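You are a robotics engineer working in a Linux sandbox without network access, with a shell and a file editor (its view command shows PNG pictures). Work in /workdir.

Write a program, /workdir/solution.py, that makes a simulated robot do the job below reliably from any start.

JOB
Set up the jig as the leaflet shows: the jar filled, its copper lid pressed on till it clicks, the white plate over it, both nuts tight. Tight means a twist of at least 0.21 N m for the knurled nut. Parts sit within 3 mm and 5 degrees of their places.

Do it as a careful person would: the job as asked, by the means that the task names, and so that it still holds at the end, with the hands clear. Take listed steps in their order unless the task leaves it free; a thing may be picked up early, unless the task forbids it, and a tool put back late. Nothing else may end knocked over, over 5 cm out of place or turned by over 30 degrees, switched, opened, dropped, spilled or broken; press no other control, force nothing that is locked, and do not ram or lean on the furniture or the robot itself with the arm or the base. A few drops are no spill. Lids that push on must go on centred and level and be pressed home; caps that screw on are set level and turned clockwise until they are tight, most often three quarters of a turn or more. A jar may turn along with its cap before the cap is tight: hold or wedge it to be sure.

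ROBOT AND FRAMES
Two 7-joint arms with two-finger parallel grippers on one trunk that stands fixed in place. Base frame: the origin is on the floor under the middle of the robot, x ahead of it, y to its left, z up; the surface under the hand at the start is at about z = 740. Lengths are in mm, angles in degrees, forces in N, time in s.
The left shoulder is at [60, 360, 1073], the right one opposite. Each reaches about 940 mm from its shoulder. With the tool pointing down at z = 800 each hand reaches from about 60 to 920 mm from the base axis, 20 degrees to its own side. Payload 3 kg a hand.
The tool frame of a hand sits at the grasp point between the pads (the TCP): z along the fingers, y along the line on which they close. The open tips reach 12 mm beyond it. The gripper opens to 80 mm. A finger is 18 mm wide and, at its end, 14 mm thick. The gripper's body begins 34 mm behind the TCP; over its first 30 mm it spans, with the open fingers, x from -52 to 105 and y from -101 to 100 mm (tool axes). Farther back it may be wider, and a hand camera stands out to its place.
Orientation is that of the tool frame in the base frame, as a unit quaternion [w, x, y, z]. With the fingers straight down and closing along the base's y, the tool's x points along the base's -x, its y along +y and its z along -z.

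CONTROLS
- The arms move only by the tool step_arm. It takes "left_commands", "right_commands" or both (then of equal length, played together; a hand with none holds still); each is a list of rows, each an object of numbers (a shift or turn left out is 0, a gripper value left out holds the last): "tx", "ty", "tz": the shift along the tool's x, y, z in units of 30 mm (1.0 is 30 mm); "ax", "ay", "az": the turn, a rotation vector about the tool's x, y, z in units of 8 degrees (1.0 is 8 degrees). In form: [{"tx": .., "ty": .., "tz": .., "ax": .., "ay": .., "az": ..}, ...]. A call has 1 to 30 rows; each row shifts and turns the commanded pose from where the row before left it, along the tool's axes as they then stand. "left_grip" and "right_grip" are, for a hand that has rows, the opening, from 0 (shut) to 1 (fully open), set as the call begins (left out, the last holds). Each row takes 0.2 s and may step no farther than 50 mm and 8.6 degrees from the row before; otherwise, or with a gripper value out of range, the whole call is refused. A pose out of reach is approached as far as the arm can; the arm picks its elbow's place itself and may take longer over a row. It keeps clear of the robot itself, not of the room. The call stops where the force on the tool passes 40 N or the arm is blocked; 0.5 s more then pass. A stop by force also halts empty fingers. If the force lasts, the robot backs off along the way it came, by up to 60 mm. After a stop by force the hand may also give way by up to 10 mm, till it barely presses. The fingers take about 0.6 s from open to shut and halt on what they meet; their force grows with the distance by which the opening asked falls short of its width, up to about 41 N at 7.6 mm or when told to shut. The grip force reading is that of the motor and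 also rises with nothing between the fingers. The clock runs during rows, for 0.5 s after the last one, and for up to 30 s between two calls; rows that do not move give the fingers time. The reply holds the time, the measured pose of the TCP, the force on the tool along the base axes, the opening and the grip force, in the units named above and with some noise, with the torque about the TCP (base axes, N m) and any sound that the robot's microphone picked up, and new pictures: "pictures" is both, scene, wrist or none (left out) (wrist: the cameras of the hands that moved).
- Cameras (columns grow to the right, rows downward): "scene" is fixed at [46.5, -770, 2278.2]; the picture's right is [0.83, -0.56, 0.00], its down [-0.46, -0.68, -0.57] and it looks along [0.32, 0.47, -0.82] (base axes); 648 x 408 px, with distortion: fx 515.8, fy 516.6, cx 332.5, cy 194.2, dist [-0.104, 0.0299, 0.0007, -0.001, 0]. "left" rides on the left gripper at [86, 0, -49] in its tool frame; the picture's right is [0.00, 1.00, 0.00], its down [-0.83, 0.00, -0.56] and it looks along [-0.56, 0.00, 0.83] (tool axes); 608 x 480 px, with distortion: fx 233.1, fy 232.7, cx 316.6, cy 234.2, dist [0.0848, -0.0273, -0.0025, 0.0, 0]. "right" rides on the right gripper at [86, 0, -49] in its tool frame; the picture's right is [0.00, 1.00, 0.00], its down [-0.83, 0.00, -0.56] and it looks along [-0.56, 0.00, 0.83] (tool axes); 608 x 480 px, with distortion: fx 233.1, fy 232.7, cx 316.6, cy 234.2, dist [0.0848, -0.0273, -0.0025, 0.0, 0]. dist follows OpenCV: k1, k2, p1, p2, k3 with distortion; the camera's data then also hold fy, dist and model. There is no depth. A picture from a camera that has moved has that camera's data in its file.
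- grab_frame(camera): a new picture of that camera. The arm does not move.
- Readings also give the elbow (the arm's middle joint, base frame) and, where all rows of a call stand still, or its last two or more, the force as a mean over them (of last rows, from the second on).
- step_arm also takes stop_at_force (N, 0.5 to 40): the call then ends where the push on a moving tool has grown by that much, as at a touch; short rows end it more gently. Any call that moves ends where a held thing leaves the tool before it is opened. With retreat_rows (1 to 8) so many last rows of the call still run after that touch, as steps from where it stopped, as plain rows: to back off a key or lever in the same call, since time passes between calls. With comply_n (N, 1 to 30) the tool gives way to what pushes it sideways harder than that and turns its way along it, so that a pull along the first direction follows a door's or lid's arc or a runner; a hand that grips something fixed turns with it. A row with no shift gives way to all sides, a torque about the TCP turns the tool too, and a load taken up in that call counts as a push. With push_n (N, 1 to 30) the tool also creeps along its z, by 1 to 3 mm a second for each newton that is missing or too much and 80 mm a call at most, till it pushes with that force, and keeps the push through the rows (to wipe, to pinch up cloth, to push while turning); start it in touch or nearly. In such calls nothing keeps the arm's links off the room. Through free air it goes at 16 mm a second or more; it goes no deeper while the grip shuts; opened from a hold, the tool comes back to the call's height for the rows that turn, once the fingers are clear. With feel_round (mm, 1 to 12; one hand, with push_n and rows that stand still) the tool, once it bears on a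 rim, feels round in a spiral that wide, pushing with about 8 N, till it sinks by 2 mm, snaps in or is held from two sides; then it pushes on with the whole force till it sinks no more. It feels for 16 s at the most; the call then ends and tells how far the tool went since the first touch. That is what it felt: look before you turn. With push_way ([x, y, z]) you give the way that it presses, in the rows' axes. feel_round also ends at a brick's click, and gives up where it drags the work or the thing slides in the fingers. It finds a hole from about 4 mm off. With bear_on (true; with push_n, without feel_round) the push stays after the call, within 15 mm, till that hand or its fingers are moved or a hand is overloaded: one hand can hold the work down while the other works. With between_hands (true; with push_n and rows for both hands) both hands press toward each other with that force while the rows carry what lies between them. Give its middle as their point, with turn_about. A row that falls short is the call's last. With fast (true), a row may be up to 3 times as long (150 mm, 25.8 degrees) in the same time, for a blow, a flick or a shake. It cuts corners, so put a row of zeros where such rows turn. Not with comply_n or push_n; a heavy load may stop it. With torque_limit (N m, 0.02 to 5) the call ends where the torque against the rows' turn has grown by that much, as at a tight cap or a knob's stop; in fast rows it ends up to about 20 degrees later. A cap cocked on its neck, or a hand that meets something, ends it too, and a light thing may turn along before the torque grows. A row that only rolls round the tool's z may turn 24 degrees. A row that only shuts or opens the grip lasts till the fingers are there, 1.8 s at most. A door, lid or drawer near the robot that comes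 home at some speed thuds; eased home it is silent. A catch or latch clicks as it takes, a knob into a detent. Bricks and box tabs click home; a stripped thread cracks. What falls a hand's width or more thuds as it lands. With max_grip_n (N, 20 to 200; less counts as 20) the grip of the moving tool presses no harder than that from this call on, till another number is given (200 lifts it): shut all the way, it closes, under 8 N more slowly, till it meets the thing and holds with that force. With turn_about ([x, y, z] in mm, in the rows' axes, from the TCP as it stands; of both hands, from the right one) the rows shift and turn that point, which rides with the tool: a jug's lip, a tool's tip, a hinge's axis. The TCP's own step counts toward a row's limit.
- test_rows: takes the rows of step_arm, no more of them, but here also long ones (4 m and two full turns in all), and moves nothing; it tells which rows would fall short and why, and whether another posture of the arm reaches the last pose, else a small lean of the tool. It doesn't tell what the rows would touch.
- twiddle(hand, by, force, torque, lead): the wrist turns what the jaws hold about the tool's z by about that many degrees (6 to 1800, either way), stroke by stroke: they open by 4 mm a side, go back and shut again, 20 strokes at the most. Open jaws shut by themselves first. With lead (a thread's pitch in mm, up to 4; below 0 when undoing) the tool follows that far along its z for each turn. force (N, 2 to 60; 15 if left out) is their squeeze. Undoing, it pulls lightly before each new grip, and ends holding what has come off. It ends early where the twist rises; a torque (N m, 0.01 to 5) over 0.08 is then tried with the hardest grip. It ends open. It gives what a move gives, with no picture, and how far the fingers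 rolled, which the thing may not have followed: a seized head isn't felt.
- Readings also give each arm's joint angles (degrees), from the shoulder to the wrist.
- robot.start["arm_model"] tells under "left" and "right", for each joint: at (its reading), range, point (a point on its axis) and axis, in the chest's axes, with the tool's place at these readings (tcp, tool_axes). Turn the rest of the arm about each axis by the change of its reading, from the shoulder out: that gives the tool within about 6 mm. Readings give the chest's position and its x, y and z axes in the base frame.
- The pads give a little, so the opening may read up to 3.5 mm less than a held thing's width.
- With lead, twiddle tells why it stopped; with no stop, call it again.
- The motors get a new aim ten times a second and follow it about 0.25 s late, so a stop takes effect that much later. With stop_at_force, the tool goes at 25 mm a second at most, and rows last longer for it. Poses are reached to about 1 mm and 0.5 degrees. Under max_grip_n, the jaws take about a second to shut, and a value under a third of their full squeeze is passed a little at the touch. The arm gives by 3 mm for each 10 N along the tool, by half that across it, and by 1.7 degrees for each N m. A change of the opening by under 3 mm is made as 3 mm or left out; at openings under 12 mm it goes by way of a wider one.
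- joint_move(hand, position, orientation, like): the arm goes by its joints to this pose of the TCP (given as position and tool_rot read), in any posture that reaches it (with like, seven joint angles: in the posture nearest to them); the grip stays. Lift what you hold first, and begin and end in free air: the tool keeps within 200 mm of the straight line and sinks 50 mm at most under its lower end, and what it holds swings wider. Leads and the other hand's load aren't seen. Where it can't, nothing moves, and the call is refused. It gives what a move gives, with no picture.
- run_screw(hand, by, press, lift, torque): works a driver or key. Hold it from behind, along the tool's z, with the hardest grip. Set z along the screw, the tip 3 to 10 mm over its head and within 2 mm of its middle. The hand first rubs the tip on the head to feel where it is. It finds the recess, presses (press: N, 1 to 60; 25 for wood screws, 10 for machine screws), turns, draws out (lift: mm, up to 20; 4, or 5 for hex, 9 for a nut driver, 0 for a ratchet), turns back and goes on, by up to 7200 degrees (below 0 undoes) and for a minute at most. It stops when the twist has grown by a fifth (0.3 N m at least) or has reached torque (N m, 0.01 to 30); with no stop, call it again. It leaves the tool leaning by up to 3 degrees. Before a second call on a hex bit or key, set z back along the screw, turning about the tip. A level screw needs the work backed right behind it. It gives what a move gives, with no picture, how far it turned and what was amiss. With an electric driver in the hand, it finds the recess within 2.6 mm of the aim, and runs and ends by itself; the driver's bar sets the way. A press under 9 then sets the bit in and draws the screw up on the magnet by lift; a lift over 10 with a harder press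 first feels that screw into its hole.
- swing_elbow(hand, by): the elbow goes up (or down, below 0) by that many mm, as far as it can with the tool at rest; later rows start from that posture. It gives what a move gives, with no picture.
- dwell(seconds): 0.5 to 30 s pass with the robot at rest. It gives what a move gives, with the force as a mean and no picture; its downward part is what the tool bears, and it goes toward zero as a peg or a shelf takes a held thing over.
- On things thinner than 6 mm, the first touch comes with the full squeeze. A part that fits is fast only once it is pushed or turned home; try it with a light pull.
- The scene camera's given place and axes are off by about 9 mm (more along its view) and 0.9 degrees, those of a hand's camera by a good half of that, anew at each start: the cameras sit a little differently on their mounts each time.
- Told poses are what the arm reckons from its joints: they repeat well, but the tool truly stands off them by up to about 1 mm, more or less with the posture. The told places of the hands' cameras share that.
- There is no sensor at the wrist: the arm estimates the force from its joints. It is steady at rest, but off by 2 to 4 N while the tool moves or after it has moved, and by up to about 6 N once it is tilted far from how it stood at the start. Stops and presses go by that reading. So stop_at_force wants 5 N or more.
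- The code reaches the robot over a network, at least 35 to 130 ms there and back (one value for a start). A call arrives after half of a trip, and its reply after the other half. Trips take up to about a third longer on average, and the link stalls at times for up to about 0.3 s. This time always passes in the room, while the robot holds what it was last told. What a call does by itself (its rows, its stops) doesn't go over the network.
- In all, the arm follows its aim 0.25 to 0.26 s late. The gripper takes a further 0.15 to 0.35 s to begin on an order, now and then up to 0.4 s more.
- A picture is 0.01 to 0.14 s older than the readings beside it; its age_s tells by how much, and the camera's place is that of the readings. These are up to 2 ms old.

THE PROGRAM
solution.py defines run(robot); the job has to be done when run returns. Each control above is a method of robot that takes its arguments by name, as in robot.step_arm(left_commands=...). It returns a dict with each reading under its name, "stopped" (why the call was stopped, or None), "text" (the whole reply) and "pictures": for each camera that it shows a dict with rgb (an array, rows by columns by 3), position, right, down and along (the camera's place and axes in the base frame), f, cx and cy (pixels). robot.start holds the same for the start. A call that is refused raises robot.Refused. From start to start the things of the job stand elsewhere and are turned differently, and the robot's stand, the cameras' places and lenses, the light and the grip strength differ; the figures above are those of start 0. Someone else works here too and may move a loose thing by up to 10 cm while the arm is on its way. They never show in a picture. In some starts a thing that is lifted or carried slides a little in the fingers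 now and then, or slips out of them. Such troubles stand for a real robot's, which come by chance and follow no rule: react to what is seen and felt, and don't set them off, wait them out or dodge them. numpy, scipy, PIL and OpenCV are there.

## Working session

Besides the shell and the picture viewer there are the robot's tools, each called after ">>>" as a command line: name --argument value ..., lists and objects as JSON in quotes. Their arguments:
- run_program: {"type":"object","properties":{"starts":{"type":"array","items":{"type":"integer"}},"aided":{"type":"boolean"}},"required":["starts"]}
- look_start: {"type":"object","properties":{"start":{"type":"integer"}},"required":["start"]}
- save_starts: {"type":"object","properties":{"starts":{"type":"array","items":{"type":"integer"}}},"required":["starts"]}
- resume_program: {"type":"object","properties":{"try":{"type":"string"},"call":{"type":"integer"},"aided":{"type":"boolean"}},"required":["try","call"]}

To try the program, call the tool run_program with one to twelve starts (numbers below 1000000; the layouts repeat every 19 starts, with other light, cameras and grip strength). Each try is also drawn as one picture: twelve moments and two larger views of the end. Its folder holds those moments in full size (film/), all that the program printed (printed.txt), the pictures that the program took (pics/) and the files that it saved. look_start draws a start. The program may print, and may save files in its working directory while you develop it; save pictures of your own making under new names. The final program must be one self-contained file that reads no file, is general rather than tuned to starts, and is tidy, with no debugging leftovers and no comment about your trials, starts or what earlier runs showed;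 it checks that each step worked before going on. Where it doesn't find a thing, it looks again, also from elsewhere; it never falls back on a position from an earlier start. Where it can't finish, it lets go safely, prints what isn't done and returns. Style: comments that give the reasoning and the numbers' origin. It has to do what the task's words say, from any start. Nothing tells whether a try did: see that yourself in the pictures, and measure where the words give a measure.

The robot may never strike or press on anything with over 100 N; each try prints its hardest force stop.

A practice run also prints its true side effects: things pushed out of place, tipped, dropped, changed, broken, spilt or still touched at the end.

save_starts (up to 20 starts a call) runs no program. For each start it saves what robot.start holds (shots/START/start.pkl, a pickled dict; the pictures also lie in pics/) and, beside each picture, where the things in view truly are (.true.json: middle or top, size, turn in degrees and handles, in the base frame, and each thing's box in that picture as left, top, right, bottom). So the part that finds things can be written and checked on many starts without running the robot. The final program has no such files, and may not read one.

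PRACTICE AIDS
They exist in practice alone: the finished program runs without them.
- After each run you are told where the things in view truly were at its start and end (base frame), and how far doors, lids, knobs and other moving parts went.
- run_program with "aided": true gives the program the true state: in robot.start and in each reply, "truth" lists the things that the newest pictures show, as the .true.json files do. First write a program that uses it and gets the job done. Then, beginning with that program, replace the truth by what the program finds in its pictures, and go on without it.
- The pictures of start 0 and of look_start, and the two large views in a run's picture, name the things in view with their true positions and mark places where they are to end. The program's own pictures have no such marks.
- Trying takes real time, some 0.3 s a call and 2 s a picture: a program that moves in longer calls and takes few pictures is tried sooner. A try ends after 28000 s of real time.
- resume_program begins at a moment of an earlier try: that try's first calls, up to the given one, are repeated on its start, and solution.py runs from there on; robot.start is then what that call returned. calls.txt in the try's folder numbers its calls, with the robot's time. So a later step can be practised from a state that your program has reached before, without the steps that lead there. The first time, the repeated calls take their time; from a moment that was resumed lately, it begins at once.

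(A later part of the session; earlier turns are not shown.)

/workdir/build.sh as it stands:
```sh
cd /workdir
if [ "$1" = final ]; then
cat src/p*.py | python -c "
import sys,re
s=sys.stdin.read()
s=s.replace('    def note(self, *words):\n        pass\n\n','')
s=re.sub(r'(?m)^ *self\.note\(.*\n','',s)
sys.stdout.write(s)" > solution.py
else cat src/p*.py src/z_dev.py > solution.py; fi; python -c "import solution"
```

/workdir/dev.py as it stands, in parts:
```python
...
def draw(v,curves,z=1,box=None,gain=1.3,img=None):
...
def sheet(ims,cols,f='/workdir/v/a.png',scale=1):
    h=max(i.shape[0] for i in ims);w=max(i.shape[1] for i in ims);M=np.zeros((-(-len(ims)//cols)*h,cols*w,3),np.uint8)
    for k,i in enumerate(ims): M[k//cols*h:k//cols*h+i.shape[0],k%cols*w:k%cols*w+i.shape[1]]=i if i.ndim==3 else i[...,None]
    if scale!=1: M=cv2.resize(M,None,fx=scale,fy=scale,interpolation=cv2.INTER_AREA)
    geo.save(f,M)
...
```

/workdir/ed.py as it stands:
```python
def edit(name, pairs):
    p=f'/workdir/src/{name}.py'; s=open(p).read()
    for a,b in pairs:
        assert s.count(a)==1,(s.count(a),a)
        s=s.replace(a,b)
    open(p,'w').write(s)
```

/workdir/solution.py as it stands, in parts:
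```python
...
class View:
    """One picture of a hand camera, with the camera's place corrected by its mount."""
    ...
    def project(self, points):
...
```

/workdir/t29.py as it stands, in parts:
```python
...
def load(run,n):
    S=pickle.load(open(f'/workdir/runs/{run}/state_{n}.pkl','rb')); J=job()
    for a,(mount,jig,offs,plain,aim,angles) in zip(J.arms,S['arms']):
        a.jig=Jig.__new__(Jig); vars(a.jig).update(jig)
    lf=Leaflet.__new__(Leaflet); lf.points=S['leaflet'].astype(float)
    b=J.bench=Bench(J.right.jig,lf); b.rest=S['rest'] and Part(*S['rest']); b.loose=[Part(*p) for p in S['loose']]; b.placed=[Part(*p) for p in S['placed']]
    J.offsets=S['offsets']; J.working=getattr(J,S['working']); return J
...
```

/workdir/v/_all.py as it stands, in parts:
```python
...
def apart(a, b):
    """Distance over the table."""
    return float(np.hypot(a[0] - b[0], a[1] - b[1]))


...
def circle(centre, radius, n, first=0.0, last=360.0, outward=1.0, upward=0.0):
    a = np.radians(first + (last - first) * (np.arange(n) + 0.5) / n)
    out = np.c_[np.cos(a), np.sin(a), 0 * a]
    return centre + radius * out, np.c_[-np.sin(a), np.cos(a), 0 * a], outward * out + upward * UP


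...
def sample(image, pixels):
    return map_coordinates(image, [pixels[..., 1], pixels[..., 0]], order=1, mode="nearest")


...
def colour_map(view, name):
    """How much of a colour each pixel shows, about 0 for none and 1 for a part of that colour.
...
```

```bash
cd /workdir && sed -n 76,250p src/p2.py
```

```text
def normals(view, edge):
    """Where an edge falls in the picture, and its outward normals there."""
    points, tangents, outsides = edge
    pixels = view.project(points)
    t = unit(view.project(points + 0.2 * tangents) - pixels)
    n = np.c_[-t[:, 1], t[:, 0]]
    n *= np.sign(np.sum(n * (view.project(points + 0.2 * outsides) - pixels), 1))[:, None]
    return pixels, n


def find_edge(view, image, edge, sign, reach):
    """Search across an edge for the steepest step within `reach` pixels.

    sign is +1 where the image rises toward the outside, -1 where it falls, 0 for either.
    Gives the places found, the normals and the steepness (per pixel; 0 where there is none).
    """
    pixels, n = normals(view, edge)
    t = np.c_[n[:, 1], -n[:, 0]]
    s = np.arange(-reach - 2, reach + 2.01, 0.5)
    grid = (pixels[:, None, None] + s[None, :, None, None] * n[:, None, None]
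            + np.array([-1.0, 0.0, 1.0])[None, None, :, None] * t[:, None, None])
    slope = 2 * gaussian_filter1d(sample(image, grid).mean(2), 1.4, axis=1, order=1, mode="nearest")
    slope = slope * sign if sign else np.abs(slope)
    k = np.argmax(slope[:, 4:-4], 1) + 4
    i = np.arange(len(k))
    before, peak, after = slope[i, k - 1], slope[i, k], slope[i, k + 1]
    between = np.clip(0.25 * (before - after) / np.minimum(before - 2 * peak + after, -1e-9), -0.5, 0.5)
    valid = (peak >= before) & (peak >= after) & view.inside(pixels)
    return pixels + (s[k] + between)[:, None] * n, n, peak * valid


def misfit(view, edge, found):
    """How far (pixels) the places found lie outside the edge."""
    return np.sum((found[0] - view.project(edge[0])) * found[1], 1)


def top_view(view, image, grid, z):
    """The picture as seen from straight above on the plane at height z, and where it is valid."""
    pixels = view.project(np.dstack([grid, np.full(grid.shape[:2], z)])).astype(np.float32)
    return cv2.remap(image, pixels[..., 0], pixels[..., 1], cv2.INTER_LINEAR), pixels


def table_grid(x_range, y_range, step):
    """An array of (x, y) points, indexed like a top view."""
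    return np.dstack(np.meshgrid(np.arange(*x_range, step), np.arange(*y_range, step), indexing="ij"))


def kernel_grid(half, step):
    """The same round the origin, with an odd number of cells."""
    n = int(half / step)
    return table_grid((-n * step, n * step + 1e-6), (-n * step, n * step + 1e-6), step)


# ---------------------------------------------------------------------------
# The jig, and how each camera sits on its mount
# ---------------------------------------------------------------------------
WORK_X, WORK_Y = (440.0, 1100.0), (-700.0, 700.0)    # all that the arms can reach on the table


class Jig:
    """The jig's place and turn; rise is how much higher than TABLE an arm's camera finds its foot."""

    def __init__(self, x, y, yaw, rise=0.0):
        self.centre, self.yaw, self.rise = np.array([x, y, 0.0]), yaw, rise
        self.front, self.side = -heading(yaw), heading(yaw + 90)

    def post(self, side):
        """side is +1 for the left post and -1 for the right one."""
        return self.centre + side * POST_Y * self.side

    def over_base(self, points, margin=0.0):
        local = (points[..., :2] - self.centre[:2]) @ spin(self.yaw)[:2, :2]
        return np.all(abs(local) < np.add(BASE_HALF, margin), -1)

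    def edges(self, eye):
        """The steps between black and pale: each edge, its sign, and whether it shows from `eye`."""
        edges = []
        # The base's top edges are rounded; their outline runs about 2 mm under its top.
        middle = at(self.centre, BASE_TOP - 2 + self.rise)
        for out, along, (a, b) in ((self.front, self.side, BASE_HALF), (self.side, self.front, BASE_HALF[::-1])):
            for sign in (1, -1):
                m = middle + sign * a * out
                edges.append((line(m - (b - 8) * along, m + (b - 8) * along, sign * out, 24), 1,
                              (eye - m) @ (sign * out) < -10))
        far = bearing(self.centre - eye)
        edges.append((circle(at(self.centre, DISC_TOP + self.rise), DISC_RADIUS, 40, far - 110, far + 110), -1, True))
        return edges


def spot_jig(view):
    """A score and the jig's rough place from one picture: a dark oblong with a pale disc in its middle."""
    step = 4.0
    grid, k = table_grid(WORK_X, WORK_Y, step), kernel_grid(150, step)
    flat, pixels = top_view(view, np.log(view.grey + 10), grid, BASE_TOP)
    seen = view.inside(pixels)
    flat = np.where(seen, flat, np.median(flat[seen])).astype(np.float32)
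    best = (0.0, None)
    for yaw in range(-45, 46, 3):
        x, y = k @ heading(yaw)[:2], k @ heading(yaw + 90)[:2]
        black = (abs(x) < BASE_HALF[0]) & (abs(y) < BASE_HALF[1]) & (np.hypot(x, y) > DISC_RADIUS)
        score = cv2.matchTemplate(flat, 1 - black.astype(np.float32), cv2.TM_CCOEFF_NORMED)
        i, j = np.unravel_index(np.argmax(score), score.shape)
        if score[i, j] > best[0]:
            best = (score[i, j], Jig(*grid[i + len(k) // 2, j + len(k) // 2], yaw))
    return best


def pad_edges(opening=80.0):
    """Outline of the two black pads in the tool frame, as the hand's own camera sees it."""
    edges = []
    for side in (1, -1):
        def p(x, y, z):
            return np.array([x, side * (opening / 2 + y), z])
        edges += [line(p(10, 2, 8), p(10, 6.5, 8), [0, 0, 1], 10),
                  line(p(10.2, 8.22, 6), p(10.8, 8.12, -5), [0, side, 0], 14),
                  line(p(7, 7.45, -7), p(-5, 7.45, -7), [0, side, 0], 10),
                  line(p(-7, 1.5, -7), p(-7, 6, -7), [-1, 0, 0], 8)]
    return join(*edges)


def in_tool_frame(picture, rgb, mount=np.zeros(6)):
    """The same camera, but placed in the tool frame (the axes that the task gives)."""
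    sin, cos = 0.5625, 0.8268
    return View(dict(picture, rgb=rgb, position=CAMERA_IN_TOOL, right=[0, 1, 0],
                     down=[-cos, 0, -sin], along=[-sin, 0, cos]), mount)


def calibrate(pictures):
    """Find a camera's mount, and the jig, from pictures of the jig taken all round it.

    The pads (10 cm from the lens) mostly tell the camera's shift, the jig (30 cm) its turn.
    Gives the mount, the jig, and the share of the edges that fit within a pixel.
    """
    # Only the fingers stay put from picture to picture, so the median shows them alone.
    own = in_tool_frame(pictures[0], np.median([p["rgb"] for p in pictures], 0))
    pads = pad_edges()
    soft = cv2.GaussianBlur(np.log(own.grey + 10), (0, 0), 1.5)
    _, n = normals(own, pads)
    # The mount is off by some 5 mm, more along the view: try shifts to three times that.
    shifts = np.array(list(itertools.product(np.arange(-14, 14.1), np.arange(-14, 14.1), np.arange(-20, 21, 2))))
    pixels = own.project(pads[0] - (shifts @ own.axes.T)[:, None])
    contrast = np.minimum(sample(soft, pixels + 2.5 * n) - sample(soft, pixels - 2.5 * n), 0.6).mean(1)
    mount = np.r_[shifts[np.argmax(contrast)], 0, 0, 0]

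    views = [View(p, mount) for p in pictures]
    spots = sorted((spot_jig(v) for v in views), key=lambda s: -s[0])[:3]
    x = np.r_[mount, np.median([[*j.centre[:2], j.yaw] for _, j in spots], 0), 0, 0, np.zeros(3 * len(views))]

    def unpack(x):
        own.set_mount(x[:6])
        for view, slip in zip(views, x[11:].reshape(-1, 3)):
            view.set_mount(x[:6])
            view.place = view.place + slip
        jig = Jig(*x[6:10])
        return [(own, pads, 1, True)] + [(v, *e) for v in views for e in jig.edges(v.told_place)]

    for reach in (7, 4, 2, 2):
        found = [find_edge(v, v.grey, edge, sign, reach) for v, edge, sign, _ in unpack(x)]
        used = [(f[2] > 4) & m[3] for f, m in zip(found, unpack(x))]

        def errors(x):
            # x[10]: blur and gamma move every edge toward the dark side by the same few tenths of a pixel.
            return np.concatenate([(misfit(v, edge, f) - sign * x[10])[ok]
                                   for (v, edge, sign, _), f, ok in zip(unpack(x), found, used)])

        def residuals(x):
            e, scale = errors(x), reach / 5
            # Each told pose is off by a few tenths of a mm; edge points on one line err together.
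            return np.r_[np.sign(e) * scale * np.sqrt(np.log1p((e / scale) ** 2)), 1.5 * x[11:], 0.3 * x[9]]

        x = least_squares(residuals, x, max_nfev=8).x
    wanted = sum(len(f[2]) * m[3] for f, m in zip(found, unpack(x)))
    return x[:6], Jig(*x[6:10]), np.sum(np.abs(errors(x)) < 1) / wanted
```

```bash
cd /workdir && python - <<'EOF'
from ed import edit
edit('p5',[
("""        top = arm.position[2] + 0.6
""","""        top = arm.position[2] + 0.6     # the pads give this much at a touch
"""),
("""        # and jams at 7 degrees. A growing wiggle swings the other hole over its stud before that.
""","""        # and jams at 7 degrees (1.2 mm of play in its 10 mm). A wiggle, by the holes' play along the plate
        # and growing to 3 mm across it, swings the other hole over its stud before that.
"""),
])
EOF
sh build.sh final && python lint.py | head -2; awk 'length>120' solution.py; grep -n "self.note\|truth\|open(" solution.py; cp solution.py final_v3.py
```

```text
unused global run
undefined top kind
```

>>> run_program --starts '[57,58,59,60,61,62,63,64,65,73,79,92]'

```text
start 57: the program ran to its end; ended at 1147 s after 493 calls; force stops 0; side effects: none; picture: runs/058_start57/film.png
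truly, at the start (base frame, mm): nest ring middle [847.0, -197.0, 749.0], turned -87.0 degrees; sample jar middle [804.0, 288.0, 811.0], turned -93.0 degrees; white hold-down plate middle [623.0, -185.0, 759.0], turned -87.0 degrees; sample bundle middle [593.0, 373.0, 795.0], turned -76.0 degrees; sample bundle middle [672.0, 378.0, 795.0], turned -93.0 degrees; sample bundle middle [798.0, 405.0, 795.0], turned -75.0 degrees; black spacer middle [795.0, -95.0, 752.0], turned -103.0 degrees; thick washer middle [739.0, -190.0, 744.0], turned -121.0 degrees; black spacer middle [755.0, -94.0, 752.0], turned -112.0 degrees; thick washer middle [719.0, -311.0, 744.0], turned -70.0 degrees; copper sample lid middle [598.0, 219.0, 747.0], turned -93.0 degrees; knurled nut middle [771.0, -340.0, 748.0], turned -84.0 degrees; knurled nut middle [823.0, -324.0, 748.0], turned -81.0 degrees; plate rest middle [623.0, -185.0, 747.0], turned -87.0 degrees
truly, at the end (base frame, mm): nest ring middle [741.0, 50.0, 761.0], turned -85.0 degrees; sample jar middle [740.0, 50.0, 827.0], turned -90.0 degrees; white hold-down plate middle [740.0, 49.0, 907.0], turned -90.0 degrees; sample bundle middle [743.0, 25.0, 815.0], turned -75.0 degrees; sample bundle middle [760.0, 68.0, 815.0], turned -116.0 degrees; sample bundle middle [714.0, 63.0, 815.0], turned -53.0 degrees; thick washer middle [740.0, -46.0, 916.0], turned -121.0 degrees; black spacer middle [740.0, 145.0, 890.0], turned 180.0 degrees; thick washer middle [740.0, 145.0, 916.0], turned -70.0 degrees; copper sample lid middle [740.0, 50.0, 894.0], turned -90.0 degrees; knurled nut middle [740.0, 145.0, 929.0], turned -110.0 degrees; knurled nut middle [740.0, -45.0, 929.0], turned -106.0 degrees

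start 58: the program ran to its end; ended at 1292 s after 570 calls; force stops 0; side effects: none; picture: runs/058_start58/film.png
truly, at the start (base frame, mm): nest ring middle [810.0, -155.0, 749.0], turned -86.0 degrees; sample jar middle [801.0, 234.0, 811.0], turned -65.0 degrees; white hold-down plate middle [597.0, -220.0, 759.0], turned -79.0 degrees; sample bundle middle [631.0, 399.0, 795.0], turned -124.0 degrees; sample bundle middle [715.0, 376.0, 795.0], turned -60.0 degrees; sample bundle middle [922.0, 371.0, 795.0], turned -25.0 degrees; black spacer middle [652.0, -16.0, 752.0], turned -77.0 degrees; thick washer middle [683.0, -289.0, 744.0], turned -87.0 degrees; black spacer middle [708.0, -120.0, 752.0], turned -92.0 degrees; thick washer middle [704.0, -355.0, 744.0], turned -60.0 degrees; copper sample lid middle [634.0, 245.0, 747.0], turned -97.0 degrees; knurled nut middle [741.0, -300.0, 748.0], turned -55.0 degrees; knurled nut middle [894.0, -308.0, 748.0], turned -90.0 degrees; plate rest middle [597.0, -220.0, 747.0], turned -79.0 degrees
truly, at the end (base frame, mm): nest ring middle [740.0, 49.0, 761.0], turned -84.0 degrees; sample jar middle [741.0, 50.0, 827.0], turned -89.0 degrees; white hold-down plate middle [741.0, 49.0, 907.0], turned -90.0 degrees; sample bundle middle [742.0, 21.0, 815.0], turned -120.0 degrees; sample bundle middle [714.0, 56.0, 815.0], turned -24.0 degrees; thick washer middle [740.0, -46.0, 916.0], turned -87.0 degrees; thick washer middle [741.0, 145.0, 916.0], turned -60.0 degrees; copper sample lid middle [741.0, 50.0, 894.0], turned -95.0 degrees; knurled nut middle [740.0, -45.0, 929.0], turned -79.0 degrees; knurled nut middle [740.0, 145.0, 929.0], turned -114.0 degrees
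the ring: the ring at (811, -156) is not where it was; looking again

start 59: the program ran to its end; ended at 1157 s after 501 calls; force stops 0; side effects: none; picture: runs/058_start59/film.png
truly, at the start (base frame, mm): nest ring middle [828.0, -162.0, 749.0], turned -99.0 degrees; sample jar middle [797.0, 249.0, 811.0], turned -75.0 degrees; white hold-down plate middle [577.0, -127.0, 759.0], turned -87.0 degrees; sample bundle middle [621.0, 377.0, 795.0], turned -92.0 degrees; sample bundle middle [641.0, 447.0, 795.0], turned -86.0 degrees; sample bundle middle [718.0, 457.0, 795.0], turned -27.0 degrees; black spacer middle [650.0, -78.0, 752.0], turned -102.0 degrees; thick washer middle [655.0, -257.0, 744.0], turned -108.0 degrees; black spacer middle [712.0, -127.0, 752.0], turned -58.0 degrees; thick washer middle [811.0, -306.0, 744.0], turned -86.0 degrees; copper sample lid middle [606.0, 211.0, 747.0], turned -94.0 degrees; knurled nut middle [735.0, -326.0, 748.0], turned -84.0 degrees; knurled nut middle [857.0, -311.0, 748.0], turned -80.0 degrees; plate rest middle [577.0, -127.0, 747.0], turned -87.0 degrees
truly, at the end (base frame, mm): nest ring middle [741.0, 50.0, 761.0], turned -98.0 degrees; sample jar middle [741.0, 50.0, 827.0], turned -90.0 degrees; white hold-down plate middle [741.0, 50.0, 907.0], turned -90.0 degrees; sample bundle middle [762.0, 67.0, 815.0], turned -118.0 degrees; sample bundle middle [718.0, 67.0, 815.0], turned -84.0 degrees; sample bundle middle [741.0, 26.0, 815.0], turned -26.0 degrees; thick washer middle [740.0, -45.0, 916.0], turned -105.0 degrees; thick washer middle [740.0, 146.0, 916.0], turned -86.0 degrees; copper sample lid middle [741.0, 50.0, 894.0], turned -94.0 degrees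; knurled nut middle [740.0, -45.0, 929.0], turned -115.0 degrees; knurled nut middle [740.0, 145.0, 929.0], turned -111.0 degrees

start 60: the program ran to its end; ended at 1218 s after 546 calls; force stops 0; side effects: none; picture: runs/058_start60/film.png
truly, at the start (base frame, mm): nest ring middle [834.0, -143.0, 749.0], turned -84.0 degrees; sample jar middle [791.0, 254.0, 811.0], turned -91.0 degrees; white hold-down plate middle [618.0, -278.0, 759.0], turned -84.0 degrees; sample bundle middle [631.0, 451.0, 795.0], turned -116.0 degrees; sample bundle middle [716.0, 381.0, 795.0], turned -76.0 degrees; sample bundle middle [811.0, 361.0, 795.0], turned -78.0 degrees; black spacer middle [617.0, -85.0, 752.0], turned -61.0 degrees; thick washer middle [729.0, -200.0, 744.0], turned -94.0 degrees; black spacer middle [569.0, -84.0, 752.0], turned -72.0 degrees; thick washer middle [732.0, -369.0, 744.0], turned -75.0 degrees; copper sample lid middle [608.0, 241.0, 747.0], turned -106.0 degrees; knurled nut middle [770.0, -252.0, 748.0], turned -73.0 degrees; knurled nut middle [786.0, -341.0, 748.0], turned -123.0 degrees; plate rest middle [618.0, -278.0, 747.0], turned -84.0 degrees
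truly, at the end (base frame, mm): nest ring middle [740.0, 50.0, 761.0], turned -96.0 degrees; sample jar middle [739.0, 51.0, 827.0], turned -90.0 degrees; white hold-down plate middle [740.0, 50.0, 907.0], turned -90.0 degrees; sample bundle middle [713.0, 61.0, 815.0], turned -121.0 degrees; sample bundle middle [742.0, 27.0, 815.0], turned -74.0 degrees; thick washer middle [740.0, -44.0, 916.0], turned -94.0 degrees; thick washer middle [740.0, 145.0, 916.0], turned -75.0 degrees; copper sample lid middle [739.0, 51.0, 894.0], turned -105.0 degrees; knurled nut middle [740.0, -45.0, 929.0], turned -103.0 degrees; knurled nut middle [740.0, 145.0, 929.0], turned -153.0 degrees; plate rest middle [618.0, -278.0, 747.0], turned -84.0 degrees
the ring: the ring at (834, -144) is not where it was; looking again

start 61: the program ran to its end; ended at 1191 s after 503 calls; force stops 0; side effects: none; picture: runs/058_start61/film.png
truly, at the start (base frame, mm): nest ring middle [829.0, -141.0, 749.0], turned -109.0 degrees; sample jar middle [814.0, 287.0, 811.0], turned -78.0 degrees; white hold-down plate middle [603.0, -188.0, 759.0], turned -87.0 degrees; sample bundle middle [631.0, 460.0, 795.0], turned -101.0 degrees; sample bundle middle [708.0, 466.0, 795.0], turned -87.0 degrees; sample bundle middle [817.0, 430.0, 795.0], turned -25.0 degrees; black spacer middle [651.0, -25.0, 752.0], turned -70.0 degrees; thick washer middle [736.0, -267.0, 744.0], turned -80.0 degrees; black spacer middle [669.0, -159.0, 752.0], turned -89.0 degrees; thick washer middle [687.0, -259.0, 744.0], turned -93.0 degrees; copper sample lid middle [647.0, 327.0, 747.0], turned -61.0 degrees; knurled nut middle [881.0, -288.0, 748.0], turned -99.0 degrees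; knurled nut middle [804.0, -273.0, 748.0], turned -59.0 degrees; plate rest middle [603.0, -188.0, 747.0], turned -87.0 degrees
truly, at the end (base frame, mm): nest ring middle [740.0, 50.0, 761.0], turned -109.0 degrees; sample jar middle [740.0, 50.0, 827.0], turned -90.0 degrees; white hold-down plate middle [741.0, 49.0, 907.0], turned -90.0 degrees; sample bundle middle [749.0, 24.0, 815.0], turned -98.0 degrees; sample bundle middle [717.0, 65.0, 815.0], turned -91.0 degrees; sample bundle middle [761.0, 67.0, 815.0], turned -54.0 degrees; thick washer middle [740.0, 146.0, 916.0], turned -79.0 degrees; black spacer middle [740.0, -45.0, 890.0], turned -90.0 degrees; thick washer middle [741.0, -45.0, 916.0], turned -94.0 degrees; copper sample lid middle [740.0, 50.0, 894.0], turned -60.0 degrees; knurled nut middle [740.0, 145.0, 929.0], turned -104.0 degrees; knurled nut middle [740.0, -45.0, 929.0], turned -83.0 degrees

start 62: the program ran to its end; ended at 1354 s after 611 calls; force stops 0; side effects: none; picture: runs/058_start62/film.png
truly, at the start (base frame, mm): nest ring middle [809.0, -205.0, 749.0], turned -88.0 degrees; sample jar middle [794.0, 259.0, 811.0], turned -68.0 degrees; white hold-down plate middle [615.0, -253.0, 759.0], turned -89.0 degrees; sample bundle middle [594.0, 379.0, 795.0], turned -130.0 degrees; sample bundle middle [679.0, 434.0, 795.0], turned -70.0 degrees; sample bundle middle [840.0, 394.0, 795.0], turned -59.0 degrees; black spacer middle [614.0, -95.0, 752.0], turned -91.0 degrees; thick washer middle [703.0, -244.0, 744.0], turned -75.0 degrees; black spacer middle [683.0, -158.0, 752.0], turned -78.0 degrees; thick washer middle [696.0, -334.0, 744.0], turned -95.0 degrees; copper sample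 lid middle [621.0, 214.0, 747.0], turned -75.0 degrees; knurled nut middle [749.0, -349.0, 748.0], turned -104.0 degrees; knurled nut middle [933.0, -261.0, 748.0], turned -113.0 degrees; plate rest middle [615.0, -253.0, 747.0], turned -89.0 degrees
truly, at the end (base frame, mm): nest ring middle [740.0, 49.0, 761.0], turned -89.0 degrees; sample jar middle [739.0, 50.0, 827.0], turned -90.0 degrees; white hold-down plate middle [741.0, 50.0, 907.0], turned -90.0 degrees; sample bundle middle [741.0, 22.0, 815.0], turned -127.0 degrees; thick washer middle [740.0, 145.0, 916.0], turned -94.0 degrees; copper sample lid middle [739.0, 50.0, 894.0], turned -75.0 degrees; knurled nut middle [740.0, -45.0, 929.0], turned -127.0 degrees; knurled nut middle [740.0, 145.0, 929.0], turned -178.0 degrees; plate rest middle [615.0, -253.0, 747.0], turned -89.0 degrees
the left spacer: the spacer at (615, -94) is not where it was; looking again
the left nut: the nut slipped from the fingers; looking again
the left nut: the nut slipped from the fingers; looking again

start 63: the program ran to its end; ended at 1155 s after 517 calls; force stops 0; side effects: none; picture: runs/058_start63/film.png
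truly, at the start (base frame, mm): nest ring middle [797.0, -173.0, 749.0], turned -82.0 degrees; sample jar middle [806.0, 258.0, 811.0], turned -53.0 degrees; white hold-down plate middle [600.0, -182.0, 759.0], turned -93.0 degrees; sample bundle middle [607.0, 441.0, 795.0], turned -86.0 degrees; sample bundle middle [707.0, 401.0, 795.0], turned -92.0 degrees; sample bundle middle [884.0, 424.0, 795.0], turned -79.0 degrees; black spacer middle [677.0, -149.0, 752.0], turned -120.0 degrees; thick washer middle [665.0, -283.0, 744.0], turned -79.0 degrees; black spacer middle [695.0, -228.0, 752.0], turned -91.0 degrees; thick washer middle [779.0, -363.0, 744.0], turned -85.0 degrees; copper sample lid middle [648.0, 303.0, 747.0], turned -92.0 degrees; knurled nut middle [756.0, -311.0, 748.0], turned -84.0 degrees; knurled nut middle [847.0, -347.0, 748.0], turned -79.0 degrees; plate rest middle [600.0, -182.0, 747.0], turned -93.0 degrees
truly, at the end (base frame, mm): nest ring middle [741.0, 50.0, 761.0], turned -82.0 degrees; sample jar middle [740.0, 50.0, 827.0], turned -89.0 degrees; white hold-down plate middle [740.0, 49.0, 907.0], turned -90.0 degrees; sample bundle middle [743.0, 25.0, 815.0], turned -100.0 degrees; thick washer middle [740.0, 145.0, 916.0], turned -85.0 degrees; copper sample lid middle [740.0, 50.0, 894.0], turned -92.0 degrees; knurled nut middle [740.0, 145.0, 929.0], turned -99.0 degrees

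start 64: the program ran to its end; ended at 1145 s after 508 calls; force stops 0; side effects: none; picture: runs/058_start64/film.png
truly, at the start (base frame, mm): nest ring middle [837.0, -175.0, 749.0], turned -101.0 degrees; sample jar middle [838.0, 274.0, 811.0], turned -114.0 degrees; white hold-down plate middle [588.0, -194.0, 759.0], turned -84.0 degrees; sample bundle middle [609.0, 387.0, 795.0], turned -147.0 degrees; sample bundle middle [698.0, 463.0, 795.0], turned -68.0 degrees; sample bundle middle [835.0, 440.0, 795.0], turned -83.0 degrees; black spacer middle [651.0, -28.0, 752.0], turned -105.0 degrees; thick washer middle [712.0, -253.0, 744.0], turned -126.0 degrees; black spacer middle [666.0, -161.0, 752.0], turned -109.0 degrees; thick washer middle [638.0, -370.0, 744.0], turned -102.0 degrees; copper sample lid middle [609.0, 200.0, 747.0], turned -80.0 degrees; knurled nut middle [745.0, -341.0, 748.0], turned -76.0 degrees; knurled nut middle [892.0, -290.0, 748.0], turned -79.0 degrees; plate rest middle [588.0, -194.0, 747.0], turned -84.0 degrees
truly, at the end (base frame, mm): nest ring middle [740.0, 50.0, 761.0], turned -101.0 degrees; sample jar middle [740.0, 51.0, 827.0], turned -89.0 degrees; white hold-down plate middle [741.0, 49.0, 907.0], turned -90.0 degrees; sample bundle middle [744.0, 24.0, 815.0], turned -148.0 degrees; thick washer middle [740.0, 146.0, 916.0], turned -102.0 degrees; copper sample lid middle [740.0, 51.0, 894.0], turned -78.0 degrees; knurled nut middle [740.0, 145.0, 929.0], turned -107.0 degrees

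start 65: the program ran to its end; ended at 1420 s after 620 calls; force stops 0; side effects: none; picture: runs/058_start65/film.png
truly, at the start (base frame, mm): nest ring middle [815.0, -188.0, 749.0], turned -70.0 degrees; sample jar middle [846.0, 270.0, 811.0], turned -89.0 degrees; white hold-down plate middle [617.0, -132.0, 759.0], turned -84.0 degrees; sample bundle middle [621.0, 414.0, 795.0], turned -77.0 degrees; sample bundle middle [698.0, 400.0, 795.0], turned -105.0 degrees; sample bundle middle [884.0, 428.0, 795.0], turned -51.0 degrees; black spacer middle [699.0, -145.0, 752.0], turned -95.0 degrees; thick washer middle [603.0, -283.0, 744.0], turned -93.0 degrees; black spacer middle [698.0, -193.0, 752.0], turned -84.0 degrees; thick washer middle [588.0, -328.0, 744.0], turned -71.0 degrees; copper sample lid middle [619.0, 217.0, 747.0], turned -98.0 degrees; knurled nut middle [748.0, -339.0, 748.0], turned -77.0 degrees; knurled nut middle [888.0, -329.0, 748.0], turned -87.0 degrees; plate rest middle [617.0, -132.0, 747.0], turned -84.0 degrees
truly, at the end (base frame, mm): nest ring middle [739.0, 50.0, 761.0], turned -69.0 degrees; sample jar middle [740.0, 50.0, 827.0], turned -90.0 degrees; white hold-down plate middle [741.0, 50.0, 907.0], turned -90.0 degrees; sample bundle middle [712.0, 60.0, 815.0], turned -80.0 degrees; sample bundle middle [739.0, 20.0, 815.0], turned -104.0 degrees; thick washer middle [740.0, 145.0, 916.0], turned -71.0 degrees; copper sample lid middle [740.0, 50.0, 894.0], turned -99.0 degrees; knurled nut middle [740.0, -45.0, 929.0], turned -106.0 degrees; knurled nut middle [740.0, 145.0, 929.0], turned -119.0 degrees
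bundle 1: the bundle slipped from the fingers; looking again
the right spacer: the spacer slipped from the fingers; looking again
the right spacer: the spacer at (699, -193) is not where it was; looking again

start 73: the program ran to its end; ended at 1144 s after 489 calls; force stops 0; side effects: none; picture: runs/058_start73/film.png
truly, at the start (base frame, mm): nest ring middle [821.0, -191.0, 749.0], turned -95.0 degrees; sample jar middle [843.0, 280.0, 811.0], turned -87.0 degrees; white hold-down plate middle [600.0, -252.0, 759.0], turned -81.0 degrees; sample bundle middle [635.0, 382.0, 795.0], turned -85.0 degrees; sample bundle middle [703.0, 449.0, 795.0], turned -75.0 degrees; sample bundle middle [866.0, 429.0, 795.0], turned -63.0 degrees; black spacer middle [566.0, -41.0, 752.0], turned -77.0 degrees; thick washer middle [699.0, -290.0, 744.0], turned -88.0 degrees; black spacer middle [715.0, -91.0, 752.0], turned -97.0 degrees; thick washer middle [686.0, -360.0, 744.0], turned -58.0 degrees; copper sample lid middle [640.0, 255.0, 747.0], turned -101.0 degrees; knurled nut middle [753.0, -333.0, 748.0], turned -108.0 degrees; knurled nut middle [886.0, -315.0, 748.0], turned -117.0 degrees; plate rest middle [600.0, -252.0, 747.0], turned -81.0 degrees
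truly, at the end (base frame, mm): nest ring middle [740.0, 49.0, 761.0], turned -95.0 degrees; sample jar middle [740.0, 49.0, 827.0], turned -90.0 degrees; white hold-down plate middle [740.0, 49.0, 907.0], turned -90.0 degrees; sample bundle middle [743.0, 23.0, 815.0], turned -85.0 degrees; sample bundle middle [718.0, 65.0, 815.0], turned -73.0 degrees; sample bundle middle [762.0, 67.0, 815.0], turned -78.0 degrees; thick washer middle [740.0, -45.0, 916.0], turned -88.0 degrees; thick washer middle [741.0, 145.0, 916.0], turned -58.0 degrees; copper sample lid middle [740.0, 49.0, 894.0], turned -100.0 degrees; knurled nut middle [740.0, -45.0, 929.0], turned -129.0 degrees; knurled nut middle [740.0, 145.0, 929.0], turned -124.0 degrees; plate rest middle [600.0, -252.0, 747.0], turned -81.0 degrees

start 79: the program ran to its end; ended at 1239 s after 518 calls; force stops 0; side effects: none; picture: runs/058_start79/film.png
truly, at the start (base frame, mm): nest ring middle [834.0, -143.0, 749.0], turned -84.0 degrees; sample jar middle [791.0, 254.0, 811.0], turned -91.0 degrees; white hold-down plate middle [618.0, -278.0, 759.0], turned -84.0 degrees; sample bundle middle [631.0, 451.0, 795.0], turned -116.0 degrees; sample bundle middle [716.0, 381.0, 795.0], turned -76.0 degrees; sample bundle middle [811.0, 361.0, 795.0], turned -78.0 degrees; black spacer middle [617.0, -85.0, 752.0], turned -61.0 degrees; thick washer middle [729.0, -200.0, 744.0], turned -94.0 degrees; black spacer middle [569.0, -84.0, 752.0], turned -72.0 degrees; thick washer middle [732.0, -369.0, 744.0], turned -75.0 degrees; copper sample lid middle [608.0, 241.0, 747.0], turned -106.0 degrees; knurled nut middle [770.0, -252.0, 748.0], turned -73.0 degrees; knurled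 nut middle [786.0, -341.0, 748.0], turned -123.0 degrees; plate rest middle [618.0, -278.0, 747.0], turned -84.0 degrees
truly, at the end (base frame, mm): nest ring middle [741.0, 50.0, 761.0], turned -84.0 degrees; sample jar middle [740.0, 51.0, 827.0], turned -90.0 degrees; white hold-down plate middle [740.0, 51.0, 907.0], turned -90.0 degrees; sample bundle middle [742.0, 24.0, 815.0], turned -72.0 degrees; thick washer middle [740.0, -45.0, 916.0], turned -94.0 degrees; thick washer middle [740.0, 146.0, 916.0], turned -75.0 degrees; copper sample lid middle [740.0, 51.0, 894.0], turned -105.0 degrees; knurled nut middle [740.0, -45.0, 929.0], turned -103.0 degrees; knurled nut middle [740.0, 145.0, 929.0], turned -150.0 degrees; plate rest middle [618.0, -278.0, 747.0], turned -84.0 degrees

start 92: the program ran to its end; ended at 1316 s after 563 calls; force stops 0; side effects: none; picture: runs/058_start92/film.png
truly, at the start (base frame, mm): nest ring middle [821.0, -191.0, 749.0], turned -95.0 degrees; sample jar middle [843.0, 280.0, 811.0], turned -87.0 degrees; white hold-down plate middle [600.0, -252.0, 759.0], turned -81.0 degrees; sample bundle middle [635.0, 382.0, 795.0], turned -85.0 degrees; sample bundle middle [703.0, 449.0, 795.0], turned -75.0 degrees; sample bundle middle [866.0, 429.0, 795.0], turned -63.0 degrees; black spacer middle [566.0, -41.0, 752.0], turned -77.0 degrees; thick washer middle [699.0, -290.0, 744.0], turned -88.0 degrees; black spacer middle [715.0, -91.0, 752.0], turned -97.0 degrees; thick washer middle [686.0, -360.0, 744.0], turned -58.0 degrees; copper sample lid middle [640.0, 255.0, 747.0], turned -101.0 degrees; knurled nut middle [753.0, -333.0, 748.0], turned -108.0 degrees; knurled nut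 middle [886.0, -315.0, 748.0], turned -117.0 degrees; plate rest middle [600.0, -252.0, 747.0], turned -81.0 degrees
truly, at the end (base frame, mm): nest ring middle [740.0, 49.0, 761.0], turned -92.0 degrees; sample jar middle [740.0, 50.0, 827.0], turned -88.0 degrees; white hold-down plate middle [740.0, 50.0, 907.0], turned -90.0 degrees; sample bundle middle [734.0, 21.0, 815.0], turned -7.0 degrees; sample bundle middle [714.0, 63.0, 815.0], turned -69.0 degrees; sample bundle middle [758.0, 63.0, 815.0], turned -76.0 degrees; thick washer middle [740.0, -45.0, 916.0], turned -87.0 degrees; thick washer middle [740.0, 145.0, 916.0], turned -58.0 degrees; copper sample lid middle [740.0, 50.0, 894.0], turned -94.0 degrees; knurled nut middle [740.0, -45.0, 929.0], turned -138.0 degrees; knurled nut middle [740.0, 145.0, 929.0], turned -132.0 degrees; plate rest middle [600.0, -252.0, 747.0], turned -81.0 degrees
```

```bash
cd /workdir; cat > t51.py <<'EOF'
from dev import *
ims=[]
for r in sorted(glob.glob(f'runs/{sys.argv[1]}_start*'),key=lambda r:int(r.split('start')[1])):
    fs=sorted([f for f in glob.glob(f'{r}/pics/*_left.png')],key=lambda f:int(f.split('/')[-1].split('_')[0]))
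    v=View(geo.load(fs[-int(sys.argv[2])])); u=v.project(np.array([[740,-65,945],[740,165,945],[680,50,760],[740,-65,760],[740,165,760]],float))
    c=(u.min(0)+u.max(0))/2
    im=draw(v,[],1,(c[0]-210,c[1]-140,c[0]+210,c[1]+140),1.2); cv2.putText(im,r.split('start')[1],(5,22),0,0.8,(255,0,0),2); ims.append(im)
sheet(ims,3)
EOF
python t51.py 058 2; cmp solution.py final_v3.py && echo same; grep -il "force" runs/058_start*/printed.txt | head -3; cat runs/058_start62/printed.txt
```

```text
same
the left spacer: the spacer at (615, -94) is not where it was; looking again
the left nut: the nut slipped from the fingers; looking again
the left nut: the nut slipped from the fingers; looking again
```

View /workdir/v/a.png

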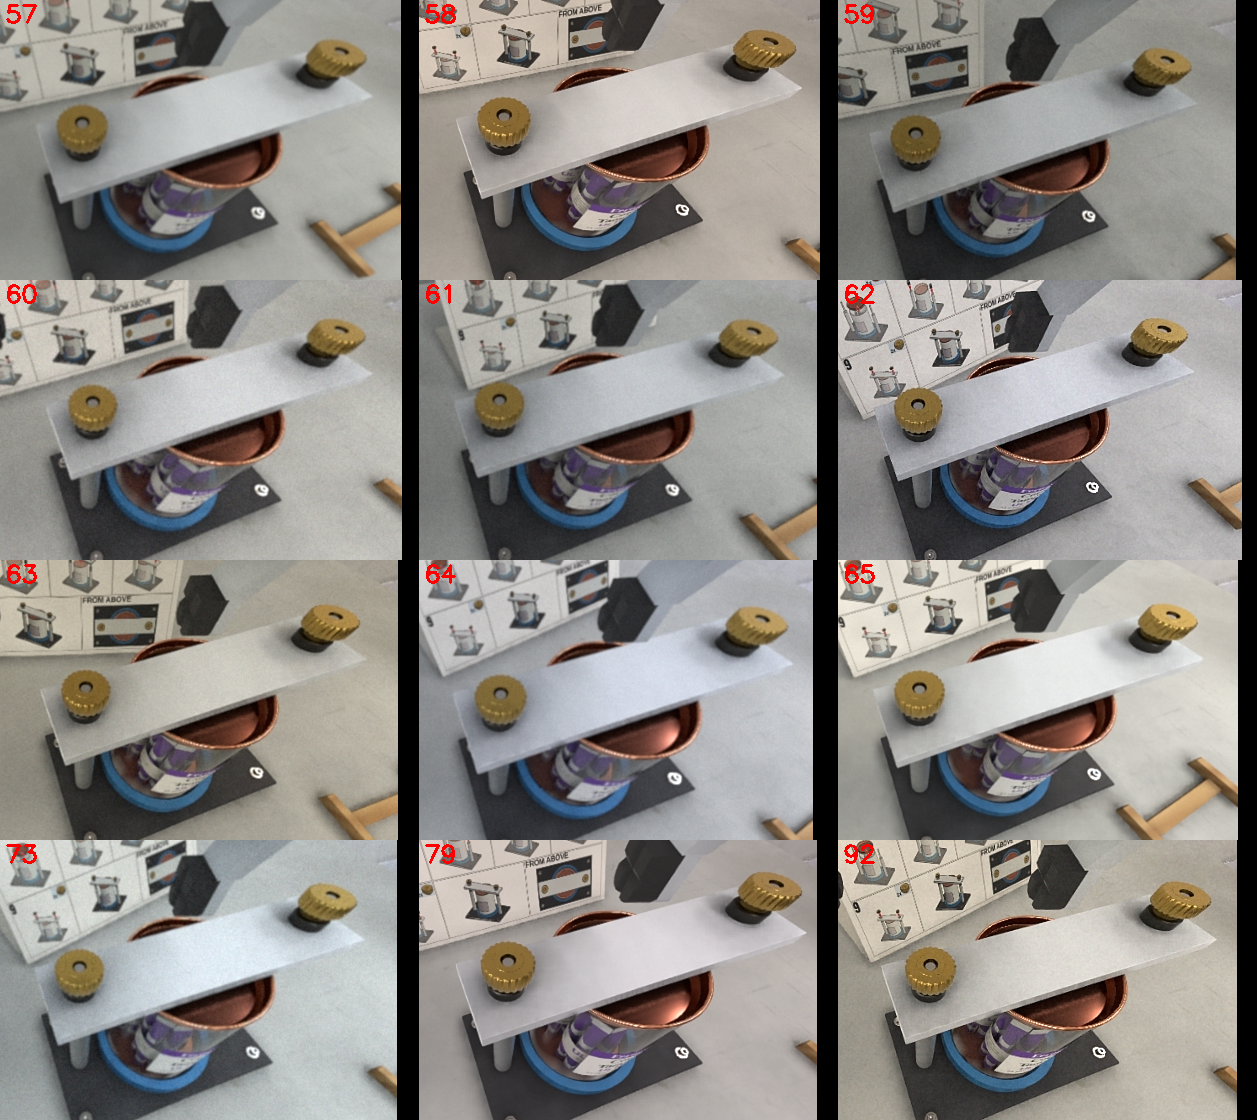

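```bash
cd /workdir && cat > t52.py <<'EOF'
from dev import *
ims=[]
for r in sorted(glob.glob(f'runs/{sys.argv[1]}_start*'),key=lambda r:int(r.split('start')[1])):
    best=(0,None)
    for f in sorted(glob.glob(f'{r}/pics/*_[lr]*.json'),key=lambda f:int(f.split('/')[-1].split('_')[0])):
        j=json.load(open(f))
        if abs(j['position'][2]-1030)<6 and abs(apart(j['position'],(740,50))-86)<8:
            v=View(geo.load(f[:-4]+'png')); pts=np.vstack([circle(np.array([740,50,860.]),q,40)[0] for q in (15,25,35,45)])
            s=np.clip(sample(colour_map(v,'purple'),v.project(pts)),0,1).mean()
            if s>best[0]: best=(s,v)
    v=best[1]; c=v.project(np.array([740,50,875.]))
    im=draw(v,[],2,(c[0]-80,c[1]-75,c[0]+80,c[1]+75),1.3); cv2.putText(im,r.split('start')[1],(5,22),0,0.8,(255,0,0),2); ims.append(im)
sheet(ims,4)
EOF
python t52.py 058
```

```text
(no output)
```

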